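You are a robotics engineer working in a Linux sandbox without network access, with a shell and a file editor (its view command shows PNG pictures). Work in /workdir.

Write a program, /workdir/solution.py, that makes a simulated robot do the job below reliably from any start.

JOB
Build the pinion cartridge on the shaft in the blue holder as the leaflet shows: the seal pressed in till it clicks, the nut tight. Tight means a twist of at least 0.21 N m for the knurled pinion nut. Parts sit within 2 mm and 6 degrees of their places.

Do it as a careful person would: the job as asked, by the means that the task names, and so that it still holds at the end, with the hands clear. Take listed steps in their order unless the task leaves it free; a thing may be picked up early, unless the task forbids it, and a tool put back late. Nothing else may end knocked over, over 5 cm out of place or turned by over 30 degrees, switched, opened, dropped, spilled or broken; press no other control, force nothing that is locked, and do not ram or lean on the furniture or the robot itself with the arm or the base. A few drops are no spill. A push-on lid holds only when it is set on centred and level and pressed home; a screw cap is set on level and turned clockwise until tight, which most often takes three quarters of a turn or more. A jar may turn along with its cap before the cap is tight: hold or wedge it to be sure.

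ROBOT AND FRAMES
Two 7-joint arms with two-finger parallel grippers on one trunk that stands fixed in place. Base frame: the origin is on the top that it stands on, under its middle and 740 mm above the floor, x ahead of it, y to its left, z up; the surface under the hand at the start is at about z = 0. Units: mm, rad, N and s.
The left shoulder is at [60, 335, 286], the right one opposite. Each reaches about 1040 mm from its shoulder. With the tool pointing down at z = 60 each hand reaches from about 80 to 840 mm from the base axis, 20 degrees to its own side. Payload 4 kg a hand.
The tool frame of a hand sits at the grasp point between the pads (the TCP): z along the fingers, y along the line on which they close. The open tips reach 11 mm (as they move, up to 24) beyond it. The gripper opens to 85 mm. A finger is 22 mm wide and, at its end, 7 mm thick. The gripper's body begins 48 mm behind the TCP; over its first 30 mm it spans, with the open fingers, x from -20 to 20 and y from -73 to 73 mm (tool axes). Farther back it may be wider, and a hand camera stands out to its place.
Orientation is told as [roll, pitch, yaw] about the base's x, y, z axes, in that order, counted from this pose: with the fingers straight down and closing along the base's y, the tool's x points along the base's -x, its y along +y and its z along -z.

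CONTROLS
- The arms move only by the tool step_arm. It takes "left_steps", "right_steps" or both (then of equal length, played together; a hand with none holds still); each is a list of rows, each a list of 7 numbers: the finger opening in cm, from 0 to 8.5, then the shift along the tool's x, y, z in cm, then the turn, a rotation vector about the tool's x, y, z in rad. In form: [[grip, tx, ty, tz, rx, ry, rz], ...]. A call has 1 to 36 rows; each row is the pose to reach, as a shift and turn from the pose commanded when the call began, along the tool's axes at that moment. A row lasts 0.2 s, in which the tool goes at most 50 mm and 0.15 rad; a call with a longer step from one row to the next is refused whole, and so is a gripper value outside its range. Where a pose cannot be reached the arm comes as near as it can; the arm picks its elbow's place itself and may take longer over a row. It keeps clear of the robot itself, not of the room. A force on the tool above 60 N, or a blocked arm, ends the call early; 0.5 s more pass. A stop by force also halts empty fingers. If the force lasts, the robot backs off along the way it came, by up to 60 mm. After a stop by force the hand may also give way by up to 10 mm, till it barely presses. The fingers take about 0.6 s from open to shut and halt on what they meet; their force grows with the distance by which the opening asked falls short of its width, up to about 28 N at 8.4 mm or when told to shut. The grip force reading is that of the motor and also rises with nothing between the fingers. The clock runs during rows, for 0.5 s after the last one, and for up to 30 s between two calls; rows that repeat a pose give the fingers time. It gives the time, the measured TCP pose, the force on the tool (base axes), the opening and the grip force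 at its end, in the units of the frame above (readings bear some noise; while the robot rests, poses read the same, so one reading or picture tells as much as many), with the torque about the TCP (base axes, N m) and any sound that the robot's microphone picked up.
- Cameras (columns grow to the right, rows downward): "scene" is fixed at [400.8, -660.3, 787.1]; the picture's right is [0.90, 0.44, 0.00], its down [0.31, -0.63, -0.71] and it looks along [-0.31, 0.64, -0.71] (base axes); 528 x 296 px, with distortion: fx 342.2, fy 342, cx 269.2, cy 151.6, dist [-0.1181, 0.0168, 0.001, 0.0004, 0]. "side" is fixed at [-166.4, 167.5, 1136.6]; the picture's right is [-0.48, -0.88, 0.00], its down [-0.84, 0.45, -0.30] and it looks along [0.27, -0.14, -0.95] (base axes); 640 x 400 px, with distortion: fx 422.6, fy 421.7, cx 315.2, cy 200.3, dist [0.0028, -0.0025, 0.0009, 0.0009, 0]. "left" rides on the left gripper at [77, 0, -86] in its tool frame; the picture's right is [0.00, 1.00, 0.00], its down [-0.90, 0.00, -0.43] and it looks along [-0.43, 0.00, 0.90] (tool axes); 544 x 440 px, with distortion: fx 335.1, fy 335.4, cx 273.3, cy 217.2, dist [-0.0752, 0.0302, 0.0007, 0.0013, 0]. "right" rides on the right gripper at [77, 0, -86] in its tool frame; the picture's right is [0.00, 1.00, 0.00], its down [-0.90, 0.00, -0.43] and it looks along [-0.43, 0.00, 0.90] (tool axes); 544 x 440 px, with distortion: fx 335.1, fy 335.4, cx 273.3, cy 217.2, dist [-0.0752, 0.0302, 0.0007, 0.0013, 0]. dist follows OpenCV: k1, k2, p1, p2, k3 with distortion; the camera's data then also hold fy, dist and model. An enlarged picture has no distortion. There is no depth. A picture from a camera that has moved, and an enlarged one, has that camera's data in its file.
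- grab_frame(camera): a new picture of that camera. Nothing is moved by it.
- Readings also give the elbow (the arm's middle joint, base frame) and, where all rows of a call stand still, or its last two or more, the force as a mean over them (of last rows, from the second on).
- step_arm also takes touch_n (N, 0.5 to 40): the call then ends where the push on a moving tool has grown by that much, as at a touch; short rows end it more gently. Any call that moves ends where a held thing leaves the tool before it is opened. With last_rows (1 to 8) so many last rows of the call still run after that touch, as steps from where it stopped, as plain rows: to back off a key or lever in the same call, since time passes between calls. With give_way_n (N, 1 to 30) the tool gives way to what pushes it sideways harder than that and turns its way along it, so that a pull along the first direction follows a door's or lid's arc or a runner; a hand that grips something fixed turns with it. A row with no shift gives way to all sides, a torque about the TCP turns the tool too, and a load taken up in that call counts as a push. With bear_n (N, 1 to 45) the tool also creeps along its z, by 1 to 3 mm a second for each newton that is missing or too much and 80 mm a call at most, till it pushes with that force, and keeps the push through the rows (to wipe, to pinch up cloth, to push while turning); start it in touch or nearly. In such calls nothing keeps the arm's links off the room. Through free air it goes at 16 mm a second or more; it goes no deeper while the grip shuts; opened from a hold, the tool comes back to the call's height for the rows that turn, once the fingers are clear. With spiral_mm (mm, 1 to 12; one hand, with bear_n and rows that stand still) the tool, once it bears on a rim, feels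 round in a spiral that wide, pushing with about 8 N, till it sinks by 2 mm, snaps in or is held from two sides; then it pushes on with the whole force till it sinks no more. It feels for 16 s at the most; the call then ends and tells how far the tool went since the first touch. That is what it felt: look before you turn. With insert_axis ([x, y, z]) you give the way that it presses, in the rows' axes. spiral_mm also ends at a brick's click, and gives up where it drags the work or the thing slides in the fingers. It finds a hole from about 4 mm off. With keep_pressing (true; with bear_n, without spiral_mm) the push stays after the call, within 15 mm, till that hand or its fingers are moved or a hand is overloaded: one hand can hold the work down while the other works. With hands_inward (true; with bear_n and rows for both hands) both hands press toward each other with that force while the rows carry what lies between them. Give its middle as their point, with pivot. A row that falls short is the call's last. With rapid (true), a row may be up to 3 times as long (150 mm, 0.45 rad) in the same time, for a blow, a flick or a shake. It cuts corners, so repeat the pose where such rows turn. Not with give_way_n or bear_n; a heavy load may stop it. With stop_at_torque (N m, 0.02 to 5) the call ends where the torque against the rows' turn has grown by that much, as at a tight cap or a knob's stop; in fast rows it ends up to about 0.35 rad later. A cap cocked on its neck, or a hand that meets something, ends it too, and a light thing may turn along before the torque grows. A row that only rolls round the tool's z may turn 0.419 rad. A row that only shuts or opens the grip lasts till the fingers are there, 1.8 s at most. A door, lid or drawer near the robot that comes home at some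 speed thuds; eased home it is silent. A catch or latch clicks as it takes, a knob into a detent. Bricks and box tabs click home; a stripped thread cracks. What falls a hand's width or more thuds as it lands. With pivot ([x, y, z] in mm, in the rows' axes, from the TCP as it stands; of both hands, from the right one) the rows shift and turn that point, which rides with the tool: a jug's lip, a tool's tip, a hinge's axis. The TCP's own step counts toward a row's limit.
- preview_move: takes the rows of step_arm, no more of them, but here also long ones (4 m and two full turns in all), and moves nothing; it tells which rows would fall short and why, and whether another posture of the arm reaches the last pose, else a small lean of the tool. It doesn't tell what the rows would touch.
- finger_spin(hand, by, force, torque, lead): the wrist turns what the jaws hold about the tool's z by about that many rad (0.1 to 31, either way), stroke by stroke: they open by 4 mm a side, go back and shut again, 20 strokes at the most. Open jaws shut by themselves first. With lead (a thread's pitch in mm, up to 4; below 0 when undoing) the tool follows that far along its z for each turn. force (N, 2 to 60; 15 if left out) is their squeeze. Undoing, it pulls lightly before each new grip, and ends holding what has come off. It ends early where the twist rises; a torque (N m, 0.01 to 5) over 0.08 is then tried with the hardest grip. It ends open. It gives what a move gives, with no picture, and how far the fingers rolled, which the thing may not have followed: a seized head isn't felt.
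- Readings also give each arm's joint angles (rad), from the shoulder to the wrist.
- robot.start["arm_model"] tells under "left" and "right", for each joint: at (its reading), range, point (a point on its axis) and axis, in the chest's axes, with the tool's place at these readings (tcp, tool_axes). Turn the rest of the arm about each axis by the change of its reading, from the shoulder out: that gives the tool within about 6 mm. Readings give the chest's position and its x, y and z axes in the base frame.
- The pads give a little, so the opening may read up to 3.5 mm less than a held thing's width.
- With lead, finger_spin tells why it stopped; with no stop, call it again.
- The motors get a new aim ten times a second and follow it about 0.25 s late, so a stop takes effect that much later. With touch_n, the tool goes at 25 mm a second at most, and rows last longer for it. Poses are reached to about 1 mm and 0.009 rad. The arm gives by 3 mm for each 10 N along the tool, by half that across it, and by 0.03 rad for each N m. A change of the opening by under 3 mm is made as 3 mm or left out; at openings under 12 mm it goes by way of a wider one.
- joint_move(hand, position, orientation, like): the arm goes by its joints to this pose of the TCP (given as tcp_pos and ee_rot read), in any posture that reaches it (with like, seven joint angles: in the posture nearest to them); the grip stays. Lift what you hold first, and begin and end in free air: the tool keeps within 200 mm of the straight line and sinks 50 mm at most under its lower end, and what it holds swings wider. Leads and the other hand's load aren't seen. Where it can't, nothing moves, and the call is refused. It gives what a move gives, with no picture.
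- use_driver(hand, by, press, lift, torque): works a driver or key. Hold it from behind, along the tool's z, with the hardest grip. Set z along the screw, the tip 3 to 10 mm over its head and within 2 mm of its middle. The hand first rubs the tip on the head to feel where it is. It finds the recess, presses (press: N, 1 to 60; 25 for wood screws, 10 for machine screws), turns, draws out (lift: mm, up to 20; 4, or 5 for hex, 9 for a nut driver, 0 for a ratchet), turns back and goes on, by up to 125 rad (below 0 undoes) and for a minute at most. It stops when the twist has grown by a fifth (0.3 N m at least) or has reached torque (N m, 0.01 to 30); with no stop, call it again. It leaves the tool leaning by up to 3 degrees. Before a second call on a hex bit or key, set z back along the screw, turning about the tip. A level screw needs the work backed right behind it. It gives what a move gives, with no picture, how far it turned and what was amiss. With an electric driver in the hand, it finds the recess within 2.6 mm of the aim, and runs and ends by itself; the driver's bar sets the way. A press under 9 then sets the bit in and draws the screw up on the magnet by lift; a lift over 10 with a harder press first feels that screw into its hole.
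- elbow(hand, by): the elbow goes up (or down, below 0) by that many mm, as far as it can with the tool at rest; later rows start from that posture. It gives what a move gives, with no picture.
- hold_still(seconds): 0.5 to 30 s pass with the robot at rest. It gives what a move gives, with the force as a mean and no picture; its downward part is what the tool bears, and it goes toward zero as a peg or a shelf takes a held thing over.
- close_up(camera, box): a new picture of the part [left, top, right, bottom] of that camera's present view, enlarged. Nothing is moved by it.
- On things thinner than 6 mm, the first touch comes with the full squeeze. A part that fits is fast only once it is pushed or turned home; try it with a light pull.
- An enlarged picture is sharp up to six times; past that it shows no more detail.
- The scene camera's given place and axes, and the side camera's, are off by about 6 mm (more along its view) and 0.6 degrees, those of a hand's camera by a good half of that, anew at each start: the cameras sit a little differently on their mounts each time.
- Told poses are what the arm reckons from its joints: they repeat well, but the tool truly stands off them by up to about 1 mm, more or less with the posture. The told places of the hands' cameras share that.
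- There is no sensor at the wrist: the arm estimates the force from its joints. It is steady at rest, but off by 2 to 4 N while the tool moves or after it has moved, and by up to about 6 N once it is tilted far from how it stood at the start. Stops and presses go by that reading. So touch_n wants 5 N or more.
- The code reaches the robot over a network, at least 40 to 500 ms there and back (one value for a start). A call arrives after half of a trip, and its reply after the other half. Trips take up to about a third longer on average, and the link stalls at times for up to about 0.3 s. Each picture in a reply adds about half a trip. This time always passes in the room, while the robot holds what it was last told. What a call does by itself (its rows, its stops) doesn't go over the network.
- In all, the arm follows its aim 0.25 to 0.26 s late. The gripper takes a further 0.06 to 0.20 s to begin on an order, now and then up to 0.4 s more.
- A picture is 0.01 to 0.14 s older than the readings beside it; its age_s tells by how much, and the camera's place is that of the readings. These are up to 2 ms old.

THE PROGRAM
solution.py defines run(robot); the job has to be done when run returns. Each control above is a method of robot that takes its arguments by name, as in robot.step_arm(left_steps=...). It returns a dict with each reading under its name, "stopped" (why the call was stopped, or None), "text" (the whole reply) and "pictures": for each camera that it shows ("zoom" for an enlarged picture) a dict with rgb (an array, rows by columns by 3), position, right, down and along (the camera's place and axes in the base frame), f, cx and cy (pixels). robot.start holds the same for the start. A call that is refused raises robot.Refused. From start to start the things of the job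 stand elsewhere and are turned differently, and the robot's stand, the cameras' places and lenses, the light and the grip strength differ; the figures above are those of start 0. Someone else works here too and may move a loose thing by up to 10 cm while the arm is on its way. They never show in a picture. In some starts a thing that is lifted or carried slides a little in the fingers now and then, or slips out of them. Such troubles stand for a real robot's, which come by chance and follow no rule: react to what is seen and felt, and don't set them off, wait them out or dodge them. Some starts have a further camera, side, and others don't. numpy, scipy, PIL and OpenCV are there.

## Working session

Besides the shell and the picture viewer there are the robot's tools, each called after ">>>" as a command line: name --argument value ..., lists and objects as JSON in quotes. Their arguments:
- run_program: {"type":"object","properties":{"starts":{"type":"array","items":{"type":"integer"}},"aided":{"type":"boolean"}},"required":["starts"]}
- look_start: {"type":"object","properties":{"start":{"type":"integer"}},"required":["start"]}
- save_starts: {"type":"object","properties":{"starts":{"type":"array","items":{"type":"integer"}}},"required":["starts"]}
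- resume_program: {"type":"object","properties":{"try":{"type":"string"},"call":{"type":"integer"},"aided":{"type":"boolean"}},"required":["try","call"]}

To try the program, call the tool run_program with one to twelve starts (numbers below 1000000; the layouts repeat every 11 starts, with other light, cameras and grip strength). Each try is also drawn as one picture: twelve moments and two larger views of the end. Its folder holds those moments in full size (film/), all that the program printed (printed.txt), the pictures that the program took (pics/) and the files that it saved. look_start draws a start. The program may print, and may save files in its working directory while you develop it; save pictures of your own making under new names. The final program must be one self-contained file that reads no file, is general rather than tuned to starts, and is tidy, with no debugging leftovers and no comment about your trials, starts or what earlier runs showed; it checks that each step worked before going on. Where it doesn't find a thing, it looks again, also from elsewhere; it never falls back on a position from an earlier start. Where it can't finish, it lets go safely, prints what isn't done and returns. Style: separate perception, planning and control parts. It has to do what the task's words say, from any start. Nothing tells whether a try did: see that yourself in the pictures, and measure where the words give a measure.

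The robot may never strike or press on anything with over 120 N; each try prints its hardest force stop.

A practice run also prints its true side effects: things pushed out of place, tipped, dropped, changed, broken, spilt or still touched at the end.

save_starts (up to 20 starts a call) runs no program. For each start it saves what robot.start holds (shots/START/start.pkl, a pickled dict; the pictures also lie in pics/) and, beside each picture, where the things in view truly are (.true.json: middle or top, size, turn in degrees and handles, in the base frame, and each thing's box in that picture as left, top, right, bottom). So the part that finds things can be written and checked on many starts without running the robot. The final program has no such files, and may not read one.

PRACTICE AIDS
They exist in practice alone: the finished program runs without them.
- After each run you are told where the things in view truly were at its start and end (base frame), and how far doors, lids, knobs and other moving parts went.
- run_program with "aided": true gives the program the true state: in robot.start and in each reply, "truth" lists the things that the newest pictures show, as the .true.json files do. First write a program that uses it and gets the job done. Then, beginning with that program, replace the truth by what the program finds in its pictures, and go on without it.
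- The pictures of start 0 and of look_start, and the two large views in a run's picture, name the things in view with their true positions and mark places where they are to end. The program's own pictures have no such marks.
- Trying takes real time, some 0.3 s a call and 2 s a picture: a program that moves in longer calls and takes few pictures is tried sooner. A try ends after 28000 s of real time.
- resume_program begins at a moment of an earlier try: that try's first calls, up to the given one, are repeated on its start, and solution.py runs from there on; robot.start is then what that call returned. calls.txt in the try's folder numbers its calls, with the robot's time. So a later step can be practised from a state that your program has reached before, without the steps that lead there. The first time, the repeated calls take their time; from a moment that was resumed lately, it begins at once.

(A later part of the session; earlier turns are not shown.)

```bash
cd /workdir && cat src/control.py src/job.py
```

```text
from plan import *
from parts import *


TOUCH = 6.0


class Trouble(Exception):
    """A step did not work out; the caller may try it another way."""


class Refusal(Trouble):
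    """The robot did not accept a call."""


class Dropped(Trouble):
    """The held part has left the fingers."""


class Arm:
    """Moves one hand in the base frame and keeps its latest readings."""

    def __init__(self, robot, planner, hand):
        self.robot, self.planner, self.hand = robot, planner, hand
        self.reading = robot.start
        self.aim, self.aim_axes = self.tcp, self.axes
        self.opening = min(self.width, 85.0)
        self.part = None
        self.lean = 0.0
        self.sounds = ''

    @property
    def tcp(self):
        return np.array(self.reading[self.hand + '_tcp_pos'], float)

    @property
    def axes(self):
        return from_rpy(self.reading[self.hand + '_ee_rot'])

    @property
    def width(self):
        return self.reading[self.hand + '_gripper_width']

    @property
    def force(self):
        return np.array(self.reading[self.hand + '_ft_force'], float)

    def call(self, control, **arguments):
        try:
            self.reading = getattr(self.robot, control)(**arguments)
        except self.robot.Refused as refusal:
            raise Refusal(f'{control} was refused: {refusal}') from None
        for hand in HANDS:
            self.planner.posture[hand] = np.array(self.reading[hand + '_joint angles'])
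        self.sounds += self.reading.get('heard') or ''
        stopped = self.reading['stopped']
        if stopped and self.part and 'left the tool' in stopped:
            self.aim, self.aim_axes = self.tcp, self.axes
            raise Dropped(f'the {self.part.name} slipped out of the fingers')
        return stopped

    def rows(self, poses):
        back = self.aim_axes.T
        return [[float(v) for v in (self.opening / 10, *(back @ (tcp - self.aim) / 10), *rotvec(back @ axes))]
                for tcp, axes in poses]

    def follow(self, poses, **options):
        """Run through the poses, one a row; returns why it stopped early, or None."""
        stopped = self.call('step_arm', **{self.hand + '_steps': self.rows(poses)}, **options)
        if stopped or 'bear_n' in options or np.linalg.norm(self.tcp - poses[-1][0]) > 3:
            line = poses[-1][0] - self.aim
            line = unit(line) if np.linalg.norm(line) > 0.5 else UP
            reached = self.aim + line * (line @ (self.tcp - self.aim))
            self.aim = reached if np.linalg.norm(reached - self.tcp) < 1.5 else self.tcp
            if np.linalg.norm(rotvec(self.aim_axes.T @ self.axes)) > 0.015:
                self.aim_axes = self.axes
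        else:
            self.aim, self.aim_axes = poses[-1]
        return stopped

    def line(self, tcp, axes=None, speed=150.0, spin=0.6, eased=False):
        """Poses along the straight line to a pose, at speed mm/s and spin rad/s; eased, they start and end softly."""
        turn = np.zeros(3) if axes is None else rotvec(axes @ self.aim_axes.T)
        count = max(np.linalg.norm(tcp - self.aim) / speed, np.linalg.norm(turn) / spin) / 0.2
        shares = np.linspace(0, 1, int(np.clip(np.ceil(1.5 * count + 3 if eased else count), 1, 36)) + 1)[1:]
        return [(self.aim + (tcp - self.aim) * share, rot(turn * share) @ self.aim_axes)
                for share in (shares ** 2 * (3 - 2 * shares) if eased else shares)]

    def move(self, tcp, axes=None, speed=150.0, spin=0.6):
        """A straight move through free air."""
        stopped = self.follow(self.line(tcp, axes, speed, spin, eased=self.part is not None))
        if stopped or np.linalg.norm(self.tcp - tcp) > 6:
            raise Trouble(f'the {self.hand} hand did not get to its aim: {stopped}')

    def rise(self, height, speed=120.0):
        """Go straight up to this height, or as far as the arm can."""
        for _ in range(3):
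            poses = self.line(np.append(self.aim[:2], height), speed=speed, eased=self.part is not None)
            if height < self.aim[2] + 1 or not self.follow(poses):
                return

    def feel(self, tcp, speed=12.0):
        """Go slowly toward a point; returns whether something was touched on the way."""
        return self.follow(self.line(tcp, speed=speed), touch_n=TOUCH) is not None

    def wind(self, height, size):
        """Feel down to this height in small circles, so that a close fit finds its way before it catches."""
        shares, top = np.linspace(0, 1, 37)[1:], self.aim
        radii = size * np.minimum(1, 9 * np.minimum(shares, 1 - shares))
        shifts = np.stack([radii * np.cos(9 * np.pi * shares), radii * np.sin(9 * np.pi * shares), shares * (height - top[2])], 1)
        self.follow([(top + shift, self.aim_axes) for shift in shifts], touch_n=TOUCH)

    def bear(self, force, poses=None):
        """Push along the fingers with this force, while standing still or running through the poses."""
        self.follow(poses or [(self.aim, self.aim_axes)] * 8, bear_n=force)

    def arc(self, centre, angles):
        """Poses turned by these angles about the upright through centre."""
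        return [(centre + turn @ (self.aim - centre), turn @ self.aim_axes) for turn in rot(np.outer(angles, UP))]

    def stir(self, centre, size):
        """Circle by up to size mm and rock about the upright through centre, ending where it began."""
        angles = np.linspace(0, 2 * np.pi, 17)[1:]
        shifts = size * np.sin(angles / 2)[:, None] * np.stack([np.cos(2 * angles), np.sin(2 * angles), 0 * angles], 1)
        poses = self.arc(centre, 0.13 * size * np.sin(angles))
        self.follow([(tcp + shift, axes) for (tcp, axes), shift in zip(poses, shifts)])

    def grip(self, opening):
        if abs(opening - self.opening) > 0.5:
            self.opening = float(np.clip(opening, 0, 85))
            self.follow([(self.aim, self.aim_axes)] * 2)

    def release(self):
        """Open the fingers just clear of the held part."""
        part, self.part = self.part, None
        self.grip(part.opening)

    def spin(self, angle, torque):
        """Turn a nut on with the wrist; returns how far the fingers rolled and whether the torque was reached."""
        stopped = self.call('finger_spin', hand=self.hand, by=angle, force=20, torque=torque, lead=NUT_PITCH) or ''
        self.aim, self.aim_axes, self.opening = self.tcp, self.axes, self.width
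        return abs(self.reading['fingers rolled']), 'twist' in stopped

    def glide(self, posture):
        """Take the tool in rows along the path that it has when the joints go straight to this posture."""
        start = self.planner.posture[self.hand]
        path = np.linspace(start, posture, int(np.abs(posture - start).sum() / 0.045) + 2)
        poses = list(zip(*self.planner.arms[self.hand].forward(path)[2:]))
        for first in range(0, len(poses), 36):
            if self.follow(poses[first:first + 36]) or np.linalg.norm(self.tcp - poses[:first + 36][-1][0]) > 6:
                raise Trouble(f'the {self.hand} arm fell short on its way')

    def swing(self, posture):
        """Go by the joints to this posture; close by the robot's own body, where that is refused, go in rows."""
        _, _, tcp, axes = self.planner.arms[self.hand].forward(posture)
        try:
            stopped = self.call('joint_move', hand=self.hand, position=tcp[0].tolist(),
                                orientation=to_rpy(axes[0]).tolist(), like=posture.tolist())
        except Refusal:
            if (posture * self.planner.posture[self.hand])[1::4].min() < 0.03:
                raise
            return self.glide(posture)
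        self.aim, self.aim_axes = (self.tcp, self.axes) if stopped else (tcp[0], axes[0])
        if stopped or np.linalg.norm(self.tcp - tcp[0]) > 6:
            raise Trouble(f'the {self.hand} arm was stopped on its way: {stopped}')

    def travel(self, posture):
        """Find a clear way to the posture and take it."""
        planner = self.planner
        if np.abs(posture - planner.posture[self.hand]).max() < 0.004:
            return
        shape = hand_balls(self.width, self.part and (self.part.radius, max(self.part.hold, 0)))
        legs = planner.route(self.hand, posture, shape, np.vstack([planner.things, planner.tower]))
        if legs is None:
            raise Trouble(f'no clear way for the {self.hand} arm')
        for leg in legs:
            self.swing(leg)
import sys
from contextlib import suppress
from functools import partial
from scout import *

ATTEMPTS = 8
CLEAR_HEIGHT = 195.0    # the TCP's height at which fingers and part are clear of the shaft
NUT_TORQUES = (0.3, 0.25)


class Job:
    """Builds the cartridge step by step; each step checks its result and raises Trouble where it failed."""

    def __init__(self, robot):
        self.planner = Planner(robot.start)
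        self.arms = {hand: Arm(robot, self.planner, hand) for hand in HANDS}
        self.bench = Bench(self.planner)
        self.tactics = Tactics(self.planner, self.bench)
        self.scout = Scout(robot, self.planner, self.arms, self.bench, self.tactics)

    def steps(self):
        yield 'find the holder and the parts', self.survey
        for part in LEAFLET_ORDER:
            yield f'fit the {part.name}', partial(self.fit, part)
            if part is SEAL:
                yield 'press the seal in', self.press_seal
        yield 'tighten the nut', self.tighten

    def persist(self, name, step):
        """Try a step till it works, each time another way; returns whether it did."""
        self.planner.missed.clear()
        for attempt in range(ATTEMPTS):
            self.planner.whim = 0.6 * attempt
            try:
                step()
                return True
            except Trouble as trouble:
                print(f'Trying to {name}: {trouble}.')
                log('TROUBLE', name, trouble)  # dbg
                self.empty_hands()
        return False

    def survey(self):
        self.scout.search(LEAFLET_ORDER)
        if self.bench.tip is None or len(self.bench.places) < len(LEAFLET_ORDER) - 1:
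            raise Trouble('not everything was found')
        self.bench.close_survey()

    def fit(self, part):
        """Bring a part to the shaft, unless it has got there already, and see that it lies in its place."""
        bench = self.bench
        seen = self.inspect(part, part.seat) if bench.may_be_on_shaft(part) else None
        if seen is None:
            arm, phase = self.fetch(part)
            self.mount(arm, part, phase)
            seen = self.inspect(part, part.seat, arm if abs(arm.lean - LOOK_LEANS[0]) < 0.16 else None)
        if seen is None:
            raise Trouble('it does not show on the shaft')
        if seen.foot[2] > part.seat + 3.5:
            self.press(seen.foot[2] + part.height, max(part.rings[0][0] + part.rings[-1][0] - 4, 27), (8,))
            raise Trouble('it sat too high and was nudged down')
        bench.fitted.append(part)
        bench.update()

    def fetch(self, part):
        """Get the part into a hand, held so that it can go on the shaft."""
        bench, ready = self.bench, self.scout.mounts
        self.scout.search([part])
        if part not in bench.places:
            raise Trouble('it was not found')
        if bench.places[part][2] < part.shelf - 7:
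            flat, rib = part.lying_flat(), bench.first_places[part]
            self.set_down(self.pick(flat, self.tactics.shift(flat, rib, np.radians([0, 5, -5, 10]), ready))[0], rib)
        stances = self.tactics.carry(part, bench.places[part], ready)
        if all(map(self.planner.misses, stances)):
            stances, spot = self.tactics.relay(part, ready)
            log('RELAY', spot)  # dbg
            self.set_down(self.pick(part, stances)[0], spot)
            stances = self.tactics.carry(part, spot, ready)
        return self.pick(part, stances)

    def sight_loose(self, arm, part, within):
        """Look at a part that lies under the hand, and note its exact place."""
        bench, foot = self.bench, self.bench.places[part]
        view = self.scout.look(arm, foot + part.height * UP, part.radius + within + 2)
        seen = locate(view, part.rings, foot, within, (0, -foot[2]) if foot[2] else (0,), rise=5)
        log('loose', seen.foot, seen.match, seen.ring_match)  # dbg
        if seen.match < 0.5:
            bench.forget(part)
            raise Trouble('it is no longer where it was')
        other_level = arm.hand in self.scout.mounts and abs(seen.foot[2] - foot[2]) > 4
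        bench.note(part, view.level(seen.foot, max(seen.foot[2], 0) if other_level else foot[2]))
        return view, seen

    def pick(self, part, stances):
        """Take a loose part; returns the arm and the turn from the tool's yaw to the part's bolt holes."""
        bench = self.bench
        if stances and stances[0].hand not in self.scout.mounts:
            self.scout.calibrate(stances[0].hand)
        arm, stance = self.scout.take(stances, part.opening)
        log('pick', arm.hand, stance.yaw, stance.lean, stance.cost, stance.postures[0])  # dbg
        offset = hold_offset(stance.turns[0], stance.lean, part)
        view, seen = self.sight_loose(arm, part, 14)
        phase = hole_phase(view, part, seen)[0] - stance.yaw if part.holes else 0.0
        hold = bench.places[part] + offset
        arm.move(hold + (part.height - part.hold + 12) * UP)
        if arm.feel(hold, speed=22) and arm.tcp[2] > hold[2] + 1.5:
            bench.forget_around(hold)
            raise Trouble('the fingers met something on the way down')
        self.sight_loose(arm, part, 6)
        if np.linalg.norm(bench.places[part] + offset - hold) > (2.5 if arm.hand in self.scout.mounts else 4):
            raise Trouble('it has shifted between the fingers')
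        arm.grip(part.width - part.squeeze)
        bench.forget(part)
        if not holds(part, arm.width):
            raise Trouble(f'the fingers closed to {arm.width:.0f} mm, which is not its width')
        arm.part, arm.lean = part, stance.lean
        arm.move(hold + 15 * UP, speed=30)
        arm.move(stance.points[0], speed=80)
        return arm, phase

    def set_down(self, arm, spot):
        """Put the held part down gently on a free spot."""
        part = arm.part
        _, stance = self.scout.take(self.tactics.on_bench(arm.hand, part, spot, [arm.lean]))
        arm.move(stance.points[1] + 5 * UP)
        arm.feel(stance.points[2] - 1.5 * UP)
        arm.release()
        self.bench.note(part, spot)
        arm.move(stance.points[0])

    def sight_held(self, arm, part):
        """The held part, and the shaft's tip seen through its bore."""
        foot = arm.tcp - hold_offset(arm.axes, arm.lean, part)
        view = self.scout.look(arm, foot + part.height * UP, min(part.radius, 30) + 7)
        squash = arm.axes @ np.diag([1, (arm.width + 1) / part.width if part is SEAL else 1, 1]) @ arm.axes.T
        held = locate(view.unsquashed(foot, squash), part.rings, foot, 6, (0, -4), rise=2.5, sway=0.02)
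        held.foot = foot + squash @ (held.foot - foot)
        tip = locate(view, TIP_RINGS, self.bench.tip, 3, rise=0.3)
        log('held', held.foot - foot, np.degrees(held.tilt), held.match, 'tip', tip.foot, tip.match)  # dbg
        return view, held, tip

    def align(self, arm, part, height, least_match):
        """Centre the held part on the shaft with its foot at this height; returns its last sighting."""
        bench = self.bench
        for count in range(7):
            view, held, tip = self.sight_held(arm, part)
            if held.match < least_match:
                raise Trouble('it does not sit in the fingers as it should')
            bench.note_tip(tip)
            miss = (bench.tip - held.foot) * [1, 1, 0]
            turn = wrap(bench.phase - hole_phase(view, part, held)[0], SIXTH) if part is FLANGE else 0.0
            log('miss', miss, np.degrees(turn))  # dbg
            centred = max(np.linalg.norm(miss), 13 * abs(turn)) < (0.25 if part.gate else 0.4) + 0.06 * count
            if centred and tip.match > 0.45 and held.foot[2] < height + 6:
                return held
            (aim, axes), = arm.arc(held.foot, [turn])
            aim = aim + 0.75 * miss + (height - held.foot[2]) * UP
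            # Each correction ends with the same short descent, so that the joints' play is taken up as on the way down.
            arm.follow(arm.line(aim + 6 * UP, axes, speed=40, eased=True) + [(aim + rise * UP, axes) for rise in (3, 0)])
        raise Trouble('it could not be centred on the shaft')

    def lower(self, arm, part):
        """Feel the held part down the shaft; where it catches, centre it anew and ease it past."""
        lowest = max(part.seat - 2, part.ledge + 1.5 + part.bite - part.hold)
        height, least_match = part.hover, 0.45
        for count in range(4):
            held = self.align(arm, part, height, least_match)
            above, least_match = arm.tcp[2] - held.foot[2], max(least_match, held.match - 0.2)
            if part.gate:
                arm.feel(np.append(arm.aim[:2], min(part.gate + 2.5 + above, arm.aim[2])))
                arm.wind(part.gate - 2.5 + above, 0.8)
                log('wound', arm.tcp[2] - above, arm.force)  # dbg
            for stir in (0, 0.6, 1.2)[:count + 1]:
                if stir:
                    arm.stir(self.bench.axis, stir)
                arm.feel(np.append(arm.aim[:2], lowest + above))
                caught = arm.tcp[2] - above
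                log('down', caught, 'wanted', lowest, arm.force)  # dbg
                if caught < max(lowest, part.seat) + 2.5:
                    return
            height = caught + 3 if caught > 110 else part.hover
            arm.rise(height + above, speed=40)
        raise Trouble('it does not go down the shaft')

    def mount(self, arm, part, phase):
        """Carry the held part over the shaft, lower it to its place and let go."""
        bench = self.bench
        yaws = bench.phase - phase + SIXTH * np.arange(6) if part.holes else ALL_YAWS
        _, stance = self.scout.take(self.tactics.on_shaft(arm.hand, part, yaws, [arm.lean]))
        log('mount', stance.yaw, stance.cost, stance.postures[0])  # dbg
        arm.move(stance.points[0] - 24 * UP, speed=80)
        self.lower(arm, part)
        self.sight_held(arm, part)  # dbg
        if part is NUT:
            arm.follow(arm.arc(bench.axis + arm.aim - arm.tcp, np.linspace(0, -NUT_FIRST_TURN, 15)[1:]))
        arm.release()
        bench.last_places[part] = bench.axis
        arm.move(np.append(arm.aim[:2], max(arm.aim[2] + 20, 150)))

    def inspect(self, part, seat, arm=None):
        """Look down on the shaft, by default with the nearest camera; returns the part's sighting there, or None."""
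        bench = self.bench
        if arm is None:
            arm, _ = self.scout.take(self.tactics.over_shaft(self.scout.mounts, (170,), 85), 85)
        view = self.scout.look(arm, bench.axis + (seat + part.height) * UP, min(part.radius, 30) + 10)
        bench.note_tip(locate(view, TIP_RINGS, bench.tip, 4, rise=0.3))
        phase, clear = spline_phase(view, bench.tip)
        if clear > 0.2 and LEAFLET_ORDER.index(part) < LEAFLET_ORDER.index(FLANGE):
            bench.phase = phase
        seen = sight_on_shaft(view, part, bench.axis + seat * UP)
        log('inspect', part.name, seen and (seen.foot - bench.axis - seat * UP), seen and seen.score, 'tip', bench.tip, np.degrees(phase), clear)  # dbg
        arm.rise(CLEAR_HEIGHT)
        return seen

    def press(self, top, opening, forces):
        """Push down with both finger tips on what lies at this height, harder and harder till it clicks."""
        arm, stance = self.scout.take(
            self.tactics.over_shaft(self.scout.mounts, (170, top + 8, top - 5), opening), opening)
        arm.move(stance.points[1])
        arm.feel(stance.points[2])
        for force in forces:
            arm.bear(force)
            log('pressed', force, arm.tcp[2] - stance.points[2][2] + top - 5, arm.sounds)  # dbg
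            if 'snap' in arm.sounds:
                break
        arm.rise(CLEAR_HEIGHT)

    def press_seal(self):
        self.press(SEAL.seat + 10, PRESS_OPENING, (24, 32, 40))
        if not any('snap' in arm.sounds for arm in self.arms.values()):
            raise Trouble('no click was heard')

    def tighten(self):
        """Run the nut down, stroke by stroke, till the wrist feels the torque twice with the nut at the bottom."""
        arm, stance = self.scout.take(self.tactics.round_nut(self.scout.mounts), NUT.width + 16)
        log('spin', arm.hand, stance.yaw, stance.lean, stance.cost, stance.postures[1])  # dbg
        turned, stops = 0.0, 0
        while stops < 2 and turned < 60:
            arm.move(stance.points[1], stance.turns[1], spin=0.7)
            rolled, stopped = arm.spin(2.3 if stance.lean else 7.0, NUT_TORQUES[turned > 44])
            turned, stops = turned + max(rolled, 0.5), stops + 1 if stopped else 0
            log('spun', rolled, stopped, turned, nut_truth(self))  # dbg
        arm.rise(CLEAR_HEIGHT)
        if stops < 2:
            raise Trouble('it did not get tight')
        seen = self.inspect(NUT, NUT_TIGHT)
        if seen is None or seen.foot[2] > NUT_TIGHT + 3:
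            raise Trouble('it is not down on the washer')

    def empty_hands(self):
        """Put down what the hands still hold, and lift them clear."""
        bench = self.bench
        for arm in self.arms.values():
            part = arm.part
            with suppress(Trouble):
                if part and holds(part, arm.width):
                    arm.rise(CLEAR_HEIGHT, speed=60)
                    for spot in [bench.last_places[part], *bench.free_spots(part, arm.tcp)[:12:3]]:
                        if self.tactics.on_bench(arm.hand, part, spot, [arm.lean]):
                            self.set_down(arm, spot)
                            break
            if arm.part:
                bench.last_places[part] = arm.tcp
                arm.release()
            elif arm.width > arm.opening + 2:
                arm.grip(arm.width + 14)
            with suppress(Trouble):
                arm.rise(CLEAR_HEIGHT)

    def stand_clear(self):
        self.empty_hands()
        for arm in self.arms.values():
            with suppress(Trouble):
                arm.rise(CLEAR_HEIGHT + 70)


def holds(part, reading):
    """Whether the fingers stand as they do with this part between them; the soft seal gives way to them."""
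    return part is SEAL or -4 < reading - part.width < 1.5


def run(robot):
    robot = spy(robot)  # dbg
    job = Job(robot)
    steps = list(job.steps())
    steps = resume(job, robot, steps)  # dbg
    while steps and job.persist(*steps[0]):
        checkpoint(job, robot, steps)  # dbg
        del steps[0]
    job.stand_clear()
    print('Not done: ' + ', '.join(name for name, _ in steps) + '.' if steps else 'The cartridge is built.')
```

```bash
cd /workdir && cat src/vision.py src/scout.py
```

```text
import cv2
from copy import copy
from scipy.optimize import least_squares
from scipy.ndimage import gaussian_filter1d
from parts import *
from plan import *

CAMERA_AXES = rot([0, -CAMERA_PITCH, 0]) @ np.array([[0., -1., 0.], [1., 0., 0.], [0., 0., 1.]])


def camera_pose(tcp, axes, mount):
    """Place and axes (right, down, along) of a hand's camera; mount holds its small shift and turn in the tool."""
    return tcp + axes @ (CAMERA_PLACE + mount[:3]), axes @ rot(mount[3:]) @ CAMERA_AXES


def fit_mount(shots):
    """The camera's mount, the shaft's tip and how many shots agree, from (tcp, axes, seen) shots of the tip."""
    def misses(x):
        rows = []
        for tcp, axes, seen in shots:
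            eye, camera = camera_pose(tcp, axes, x[:6])
            rows.append(((x[6:] - eye) @ camera - seen) / [0.2, 0.2, 0.5])
        return np.concatenate(rows + [x[:3] / 4, x[3:6] / 0.006, [(x[8] - SHAFT_TOP) / 0.2]])
    eye, camera = camera_pose(*shots[0][:2], np.zeros(6))
    found = least_squares(misses, [0] * 6 + list(eye + camera @ shots[0][2]), x_scale='jac')
    worst = np.abs(found.fun[:-7]).reshape(-1, 3).max(1)
    if worst.max() > 2.5 and len(shots) > 3:
        return fit_mount([shot for shot, miss in zip(shots, worst) if miss < worst.max()])
    return found.x[:6], found.x[6:], len(shots)


def circle(count):
    angles = (np.arange(count) + 0.5) * 2 * np.pi / count
    return np.stack([np.cos(angles), np.sin(angles), np.zeros(count)], 1)


def tilted(tilt):
    return rot([tilt[0], tilt[1], 0])


@dataclass
class Sighting:
    """A turned part as fitted to a picture: the middle of its foot, its tilt and how well its edges match."""
    foot: np.ndarray
    tilt: np.ndarray
    match: float
    ring_match: np.ndarray

    @property
    def score(self):
        """Like match, but low as soon as one of the edges is missing."""
        return (self.match + self.ring_match.min()) / 2


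class View:
    """A picture together with the pose of its camera in the base frame."""

    def __init__(self, picture, pose=None):
        self.lens = {key: picture.get(key) for key in ('f', 'fy', 'cx', 'cy', 'dist')}
        self.eye, self.axes = pose or (np.array(picture['position'], float),
                                       np.column_stack([picture[key] for key in ('right', 'down', 'along')]))
        self.rgb = np.asarray(picture['rgb'], np.float32)
        # The square root evens out the contrast of dark and bright parts.
        self.tone = np.sqrt((self.rgb + 6) / (np.percentile(self.rgb, 75) + 6)).astype(np.float32)

    def unsquashed(self, middle, squash):
        """The view in which a thing squashed about its middle has its own shape again."""
        view = copy(self)
        view.eye, view.axes = middle + np.linalg.solve(squash, self.eye - middle), squash.T @ self.axes
        return view

    def project(self, points):
        x, y, z = np.moveaxis((points - self.eye) @ self.axes, -1, 0)
        z = np.maximum(z, 0.4 * np.hypot(x, y) + 1e-6)
        x, y, lens = x / z, y / z, self.lens
        if lens['dist'] is not None:
            k1, k2, p1, p2, k3 = lens['dist']
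            rr = x * x + y * y
            radial = 1 + rr * (k1 + rr * (k2 + rr * k3))
            x, y = (x * radial + 2 * p1 * x * y + p2 * (rr + 2 * x * x),
                    y * radial + p1 * (rr + 2 * y * y) + 2 * p2 * x * y)
        return np.stack([lens['f'] * x + lens['cx'], (lens['fy'] or lens['f']) * y + lens['cy']], -1)

    def level(self, point, height):
        """Where the line of sight through a point has this height; a thing's direction is surer than its distance."""
        return self.eye + (point - self.eye) * (self.eye[2] - height) / (self.eye[2] - point[2])

    def inside(self, pixels, border=2):
        return ((pixels >= border) & (pixels < np.array(self.rgb.shape[1::-1]) - 1 - border)).all(-1)

    def scale(self, point):
        """Pixels to the mm at this point."""
        return self.lens['f'] / max((point - self.eye) @ self.axes[:, 2], 1.0)

    @staticmethod
    def sample(image, pixels):
        pixels = pixels.astype(np.float32)
        flat = pixels.reshape(-1, pixels.shape[-2], 2)
        values = cv2.remap(image, flat, None, cv2.INTER_LINEAR, borderMode=cv2.BORDER_REPLICATE)
        return values.reshape(pixels.shape[:-1] + image.shape[2:])

    def plan(self, middle, half, pitch, image):
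        """The picture laid onto a level square about middle; rows run along y, columns along x."""
        steps = np.arange(-round(half / pitch), round(half / pitch) + 1) * pitch
        pixels = self.project(middle + np.stack([*np.meshgrid(steps, steps), np.zeros((len(steps),) * 2)], -1))
        blur = 0.45 * max(self.scale(middle) * pitch, 1.2)
        return self.sample(cv2.GaussianBlur(image, (0, 0), blur), pixels), self.inside(pixels), steps


class RingSearch:
    """Scores every place on a level square by how well a part's circular edges fit the picture there."""

    def __init__(self, view, middle, half, pitch):
        self.view, self.middle, self.pitch, self.cache = view, middle, pitch, {}
        plan, seen, self.steps = view.plan(middle, half, pitch, view.tone)
        gx, gy = (cv2.Sobel(plan, cv2.CV_32F, dx, 1 - dx) / 8 for dx in (1, 0))
        xx, yy, xy = (gx * gx).mean(2), (gy * gy).mean(2), (gx * gy).mean(2)
        weight = cv2.erode(seen.astype(np.float32), None) / (xx + yy + 0.02 ** 2)
        self.fields = (xx - yy) * weight, 2 * xy * weight

    def ring(self, radius):
        key = round(radius / self.pitch, 1)
        if key not in self.cache:
            y, x = np.mgrid[(slice(-int(key) - 2, int(key) + 3),) * 2]
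            band = np.maximum(1 - np.abs(np.hypot(x, y) - key), 0)
            angle = 2 * np.arctan2(y, x)
            self.cache[key] = sum(
                cv2.filter2D(field, -1, (wave * band / band.sum()).astype(np.float32), borderType=cv2.BORDER_CONSTANT)
                for field, wave in zip(self.fields, (np.cos(angle), np.sin(angle))))
        return self.cache[key]

    def score(self, rings, height):
        """The score map for a part whose foot stands at this height."""
        eye, total = self.view.eye, 0
        nadir = (eye[:2] - self.middle[:2] - self.steps[0]) / self.pitch
        for radius, z in rings:
            grow = (eye[2] - self.middle[2]) / max(eye[2] - height - z, 20)
            warp = np.column_stack([grow * np.eye(2), nadir * (1 - grow)])
            total = total + cv2.warpAffine(self.ring(radius * grow), warp, self.fields[0].shape,
                                           flags=cv2.INTER_LINEAR | cv2.WARP_INVERSE_MAP)
        return total / len(rings)

    def peaks(self, rings, height, count=1, within=np.inf):
        """The best places for the part's foot, each with its score."""
        score = self.score(rings, height)
        near = np.hypot(*np.meshgrid(self.steps, self.steps)) <= within
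        rows, columns = np.nonzero((score >= cv2.dilate(score * near, np.ones((7, 7)))) & near)
        return [(score[rows[i], columns[i]], np.array([self.middle[0] + self.steps[columns[i]],
                                                       self.middle[1] + self.steps[rows[i]], height]))
                for i in np.argsort(-score[rows, columns])[:count]]


def fit_rings(view, rings, foot, tilt=(0, 0), rise=2.0, sway=0.001):
    """Refine a part's pose on its circular edges; rise (mm) and sway (rad) tell how far height and tilt are in doubt."""
    rings = np.asarray(rings, float)
    shape = rings[:, :1, None] * circle(72) + rings[:, 1:, None] * UP
    pivot = rings[:, 1].mean() * UP
    scale = view.scale(foot + pivot)
    image = cv2.GaussianBlur(view.tone, (0, 0), 0.7 if scale < 3 else 1.0)
    first = np.array([*(foot + tilted(tilt) @ pivot), *tilt], float)
    state, prior = first.copy(), np.diag(1 / np.array([50, 50, rise, sway, sway]) ** 2)
    snug = max(0.2 * scale, 0.6)

    def pixels_at(s):
        return view.project((shape - pivot) @ tilted(s[3:]).T + s[:3])
    for window in snug * np.array([3.5, 2.5, 2, 1.5, 1.2, 1.2]):
        pixels = pixels_at(state)
        along = unit(np.roll(pixels, -1, 1) - np.roll(pixels, 1, 1) + 1e-9)
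        normal = along[..., ::-1] * [1, -1]
        offsets = np.arange(-np.ceil(4 * window) - 2, np.ceil(4 * window) + 3) / 2
        lines = pixels[..., None, :] + offsets[:, None] * normal[..., None, :]
        sides = [view.sample(image, lines + side * along[..., None, :]) for side in (-1, 0, 1)]
        profile = sum(sides) / 3
        across = np.sqrt(((profile[..., 2:, :] - profile[..., :-2, :]) ** 2).mean(-1))
        skew = np.sqrt(((sides[2] - sides[0])[..., 1:-1, :] ** 2).mean(-1)) / 2
        before, here, after = across[..., :-2], across[..., 1:-1], across[..., 2:]
        crest = (here >= before) & (here > after) & (skew[..., 1:-1] < 0.5 * here)
        shift = offsets[2:-2] + 0.25 * (before - after) / np.minimum(before - 2 * here + after, -1e-9)
        merit = crest * here ** 2 / (here ** 2 + 0.012 ** 2) * view.inside(pixels)[..., None]
        best = (merit * np.sqrt(here) / (1 + (shift / window) ** 4)).argmax(-1)[..., None]
        miss, merit = (np.take_along_axis(a, best, -1)[..., 0] for a in (shift, merit))
        miss = np.where(merit > 0, miss, 0)
        steps = np.diag([0.1, 0.1, 0.1, 0.002, 0.002])
        jac = np.stack([((pixels_at(state + s) - pixels) * normal).sum(-1).ravel() / s.sum() for s in steps], 1)
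        weight = (merit / (1 + (miss / window) ** 2) ** 2).ravel() / (3 * snug ** 2)
        state += np.linalg.solve(jac.T * weight @ jac + prior, jac.T @ (weight * miss.ravel()) + prior @ (first - state))
    match = (merit * (np.abs(miss) < 1.5 * snug)).mean(1)
    return Sighting(state[:3] - tilted(state[3:]) @ pivot, state[3:], match.mean(), match)


def locate(view, rings, near, within, heights=(0,), **doubt):
    """The best fit of a part whose foot is within this distance of near, at one of these heights above it."""
    rings = np.asarray(rings, float)
    middle = near + rings[:, 1].max() * UP
    pitch = max(1 / view.scale(middle), 0.35, within / 150)
    search = RingSearch(view, middle, within + 1.2 * rings[:, 0].max() + 0.5 * np.ptp(rings[:, 1]) + 3, pitch)
    peaks = [peak for height in heights for peak in search.peaks(rings, near[2] + height, 2, within + np.ptp(heights))]
    peaks.sort(key=lambda peak: -peak[0])
    fits = [fit_rings(view, rings, foot, **doubt) for _, foot in peaks[:3]]
    return max(fits, key=lambda fit: fit.match, default=Sighting(near, np.zeros(2), 0.0, np.zeros(len(rings))))


def sixfold_peak(score):
    """The angle, within a sixth of a turn, at which a score taken round a circle peaks, and its mean there."""
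    folded = score.reshape(6, -1).mean(0)
    return (folded.argmax() + 0.5) * 2 * np.pi / len(score), folded.max()


def spline_phase(view, tip):
    """Where the shaft's splines point, from the bright ridges of their lead-ins."""
    radius, height = SPLINE_RIDGE
    points = np.append(tip[:2], height) + (radius + np.array([-0.5, 0, 0.5]))[:, None, None] * circle(720)
    tone = gaussian_filter1d(view.sample(view.tone, view.project(points)).mean((0, 2)), 2, mode='wrap')
    ridge = np.maximum(tone - np.maximum(np.roll(tone, 11), np.roll(tone, -11)), 0)
    return sixfold_peak(gaussian_filter1d(ridge / (ridge + 0.15), 3, mode='wrap'))


def hole_phase(view, part, sighting):
    """Where a part's bolt holes lie, from their outlines."""
    radius, height, size = part.holes
    turn, image = tilted(sighting.tilt), cv2.GaussianBlur(view.tone, (0, 0), 1.0)
    middles = radius * circle(720)[:, None] + height * UP
    inner, outer = (view.sample(image, view.project((middles + r * circle(24)) @ turn.T + sighting.foot))
                    for r in (size - 0.35, size + 0.35))
    step = ((outer - inner) ** 2).mean(-1)
    return sixfold_peak((step / (step + 0.05 ** 2)).mean(1))


def tint_of(rgb):
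    red, green, blue = np.moveaxis(rgb / (rgb.mean(-1, keepdims=True) + 12), -1, 0)
    glare = np.interp(rgb.mean(-1), [150, 220], [0, 0.2])
    return np.select([(blue - red > 0.45) & (blue - green > 0.2), green - np.maximum(red, blue) > 0.14,
                      red - green > 0.36, np.minimum(red, green) - blue > 0.36 - glare],
                     ['blue', 'green', 'red', 'brass'], 'grey')


def has_tints(view, part, sighting):
    """Whether the part's colours show where they should."""
    turn = tilted(sighting.tilt)
    return all((tint_of(view.sample(view.rgb, view.project((radius * circle(36) + z * UP) @ turn.T + sighting.foot)))
                == tint).mean() > 0.35 for radius, z, tint in part.tints)


def sight_on_shaft(view, part, seat):
    """The part as it lies on its seat or, failing that, hangs higher on the shaft; None where it does not show."""
    for rises, least in (((0,), part.likeness), ((6, 12, 18, 24, 30), 0.6)):
        fits = [locate(view, part.rings, seat + rise * UP, 1.5, rise=2.5, sway=0.01) for rise in rises]
        log('on shaft', [(round(f.score, 2), np.round(f.foot - seat, 1).tolist()) for f in fits])  # dbg
        fits = [fit for fit in fits if fit.score > least and np.hypot(*(fit.foot - seat)[:2]) < 1.8
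                and fit.foot[2] > seat[2] - 3.2 and has_tints(view, part, fit)]
        if fits:
            return max(fits, key=lambda fit: fit.score)
    return None


def find_holder(view):
    """The middle and the turn of the blue square plate, if all of it shows."""
    plan, seen, steps = view.plan(view.eye * [1, 1, 0] + 8 * UP, 500, 1.5, view.rgb)
    blue = cv2.morphologyEx(((tint_of(plan) == 'blue') & seen).astype(np.uint8), cv2.MORPH_OPEN, np.ones((3, 3)))
    blue = cv2.morphologyEx(blue, cv2.MORPH_CLOSE, np.ones((5, 5)))
    for outline in cv2.findContours(blue, cv2.RETR_EXTERNAL, cv2.CHAIN_APPROX_NONE)[0]:
        middle, sides, angle = cv2.minAreaRect(outline)
        filled = cv2.contourArea(cv2.convexHull(outline)) / (np.prod(sides) + 1)
        if np.abs(1.5 * np.array(sides) - HOLDER_SIDE).max() < 11 and filled > 0.8:
            return view.eye[:2] + steps[0] + 1.5 * np.array(middle), np.radians(angle)
    return None


def candidates(view, parts):
    """Places in a wide picture where one of these parts may lie, the likeliest first."""
    ahead = view.eye - view.axes[:, 2] * (view.eye[2] - 12) / view.axes[2, 2]
    search = RingSearch(view, ahead, 0.9 * view.eye[2], 1.0)
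    peaks = [peak for part in parts for peak in search.peaks(part.rings, part.shelf, 3) if peak[0] > 0.42]
    return [foot for _, foot in sorted(peaks, key=lambda peak: -peak[0])]


def recognise(view, near):
    """Which part most likely lies about here in an enlarged picture, where its foot is, and how sure that is."""
    guesses = []
    for part in LEAFLET_ORDER:
        fit = locate(view, part.rings, np.append(near[:2], part.shelf), 12, list({0.0, -part.shelf}), rise=6)
        score = (fit.match - 0.008 * abs(fit.foot[2] - part.shelf) - 0.3 * (fit.ring_match.min() < 0.3)
                 - 0.3 * (not has_tints(view, part, fit)))
        if score > 0.45: log('recognise', near, part.name, score, fit.ring_match, fit.foot[2])  # dbg
        guesses.append((part, view.level(fit.foot, part.shelf), score))
    return max(guesses, key=lambda guess: guess[2])
from control import *
from vision import *
from tactics import *


class Scout:
    """Takes the hands, and with them the cameras, to where they are needed."""

    def __init__(self, robot, planner, arms, bench, tactics):
        self.robot, self.planner, self.arms, self.bench, self.tactics = robot, planner, arms, bench, tactics
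        self.mounts = {}

    def go(self, arm, postures):
        """Take the arm to the first of these postures, after moving the other one out of the way of all."""
        idle = self.arms[HANDS[arm.hand == 'left']]
        way = np.linspace(self.planner.posture[arm.hand], postures[0], 5)
        for rest in self.planner.rests(idle.hand, np.vstack([way[1:], postures]))[:4]:
            with suppress(Trouble):
                idle.travel(rest)
                break
        arm.travel(postures[0])

    def take(self, stances, opening=None):
        """Go to the start of the best stance to which there is a way; returns its arm and the stance."""
        for _ in range(min(len(stances), 5)):
            stance = min(stances, key=self.planner.effort)
            arm = self.arms[stance.hand]
            try:
                arm.grip(opening or arm.opening)
                self.go(arm, stance.postures)
                return arm, stance
            except Dropped:
                raise
            except Trouble:
                log('take failed', sys.exc_info()[1], stance.postures[0])  # dbg
                self.planner.missed.append(stance.postures[0])
        raise Trouble('no arm can get there')

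    def look(self, arm, point=None, radius=None):
        """A picture from the resting hand; enlarged about a point if one is given."""
        arm.call('hold_still', seconds=0.5)
        return self.picture(arm, point, radius)

    def picture(self, arm, point=None, radius=None):
        pose = camera_pose(arm.tcp, arm.axes, self.mounts.get(arm.hand, np.zeros(6)))
        if point is None:
            return View(self.robot.grab_frame(camera=arm.hand)['pictures'][arm.hand], pose)
        whole = View(self.robot.start['pictures'][arm.hand], pose)
        size = np.array(whole.rgb.shape[1::-1])
        half = size / 2 * np.clip(2 * radius * whole.scale(point) / size[1], 1 / 6, 0.99)
        middle = np.clip(whole.project(point), half, size - half)
        box = [int(round(v)) for v in (*(middle - half), *(middle + half))]
        return View(self.robot.close_up(camera=arm.hand, box=box)['pictures']['zoom'], pose)

    def outlooks(self, hand):
        """Random postures from which the hand's camera looks down on the bench, with the camera's poses."""
        planner, kin, count = self.planner, self.planner.arms[hand], 1500
        draw = planner.random.uniform
        tcp = draw((*planner.room[0], 235), (*planner.room[1], 310), (count, 3))
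        axes = rot(draw(-np.pi, np.pi, (count, 1)) * UP) @ TOOL_DOWN @ rot(draw(0.15, 0.7, (count, 1)) * [0, 1, 0])
        reach = np.linalg.norm(tcp - kin.hand * axes[:, :, 2] - kin.shoulder, axis=1)
        q = kin.seeds(tcp, axes, *np.zeros((2, count)))[(reach > 250) & (reach < 710)]
        q = q[kin.slack(q) > 0.15]
        q = q[planner.gap(hand, q, hand_balls(85), np.vstack([planner.things, planner.tower]), table=True) > 30]
        _, _, tcp, axes = kin.forward(q)
        return q, tcp + axes @ CAMERA_PLACE, axes @ CAMERA_AXES

    def chances(self, eyes, cameras, spots, hand=None):
        """The chance that a thing at each spot is made out from each camera pose; with hand, past the robot too."""
        rays = spots - eyes[:, None]
        x, y, z = np.moveaxis(rays @ cameras, -1, 0)
        framed = (np.abs(x) < 0.72 * z) & (y > -0.56 * z) & ((y < 0.08 * z) | (y < 0.42 * z) & (np.abs(x) < 0.22 * z))
        chance = framed * np.interp(-unit(rays)[..., 2], np.cos(np.radians([48, 38, 24])), [0, 0.5, 0.92])
        if hand:
            idle = HANDS[hand == 'left']
            bodies = np.vstack([self.planner.body(idle, self.planner.posture[idle]), MAST_BALLS])
            posts = np.vstack([self.planner.fixed_posts, self.planner.tower])
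            for eye, row in zip(eyes, chance):
                line = eye + np.linspace(0.1, 0.97, 12)[:, None] * (spots[row > 0] - eye)[:, None]
                row[row > 0] *= np.minimum(post_gap(line, posts).min((1, 2)), ball_gap(line, bodies).min((1, 2))) > 15
        return chance

    def next_outlook(self, spots, weights):
        """Move one of the cameras to where it stands to find the most for the way; returns its arm."""
        planner, options = self.planner, []
        for hand in HANDS:
            q, eyes, cameras = self.outlooks(hand)
            way = 1.5 + planner.travel(q, planner.posture[hand])
            best = np.argsort(-(self.chances(eyes, cameras, spots) @ weights) / way)[:40]
            gains = self.chances(eyes[best], cameras[best], spots, hand) @ weights / way[best]
            options += [(gain, hand, posture) for gain, posture in zip(gains, q[best])]
        for _, hand, posture in sorted(options, key=lambda option: -option[0])[:10]:
            with suppress(Trouble):
                self.arms[hand].grip(85)
                self.go(self.arms[hand], posture[None])
                return self.arms[hand]
        raise Trouble('there is no place to look from')

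    def scan(self, arm, view, parts):
        """Take a close look at whatever in the view may be one of these parts, and note where they lie."""
        bench, tried = self.bench, []
        for near in candidates(view, parts):
            known = tried + list(bench.places.values())
            if any(np.hypot(*(near - foot)[:2]) < 22 for foot in known) or not bench.may_hold_part(near):
                continue
            tried.append(near)
            part, foot, score = recognise(self.picture(arm, near + 15 * UP, 48), near)
            if score > (0.85 if part in bench.places else 0.52) and part not in bench.fitted:
                bench.note(part, foot)
            if all(part in bench.places for part in parts):
                return

    def search(self, parts, views=12):
        """Look over the bench, from one place after another, till the holder and these parts are found."""
        bench = self.bench
        spots = np.mgrid[-150:520:30, -900:901:30, 10:11].reshape(3, -1).T.astype(float)
        spots = spots[post_gap(spots, self.planner.fixed_posts).min(1) > 15]
        unseen = np.ones(len(spots))
        for _ in range(views):
            missing = [part for part in parts if part not in bench.places]
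            if bench.tip is not None and not missing:
                return
            weights = unseen * bench.likelihood(spots, missing)
            wanted = weights > 0.02 * weights.max()
            arm = self.next_outlook(spots[wanted], weights[wanted])
            view = self.look(arm)
            holder = find_holder(view) if bench.tip is None else None
            log('survey', arm.hand, view.eye, holder)  # dbg
            if holder:
                bench.note_holder(*holder)
            self.scan(arm, view, missing)
            unseen *= 1 - self.chances(view.eye[None], view.axes[None], spots, arm.hand)[0]

    def calibrate(self, hand):
        """Learn how the hand's camera sits, from several views of the shaft's tip, if that is within its reach."""
        stances = self.tactics.round_tip(hand)
        if not stances:
            return
        arm, stance = self.take(stances, 85)
        tip, shots = self.bench.tip, []
        for k, (tcp, axes) in enumerate(zip(stance.points, stance.turns)):
            arm.move(tcp, axes)
            if k == 2:
                continue
            view = self.look(arm, tip, 18 if shots else 30)
            seen = locate(view, TIP_RINGS, tip, 8 if shots else 16, (-5, 0, 5), rise=10)
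            log('calib', seen.foot, seen.match)  # dbg
            if seen.match > 0.7:
                tip = seen.foot
                shots.append((arm.tcp, arm.axes, (seen.foot - view.eye) @ view.axes))
        mount, tip, agreeing = fit_mount(shots) if shots else (None, None, 0)
        log('calibrated', hand, len(shots), mount, tip, agreeing)  # dbg
        if agreeing < 5:
            raise Trouble("the shaft's tip did not show clearly")
        self.mounts[hand] = mount
        self.bench.tip = np.append(tip[:2], SHAFT_TOP)
        self.bench.update()
```

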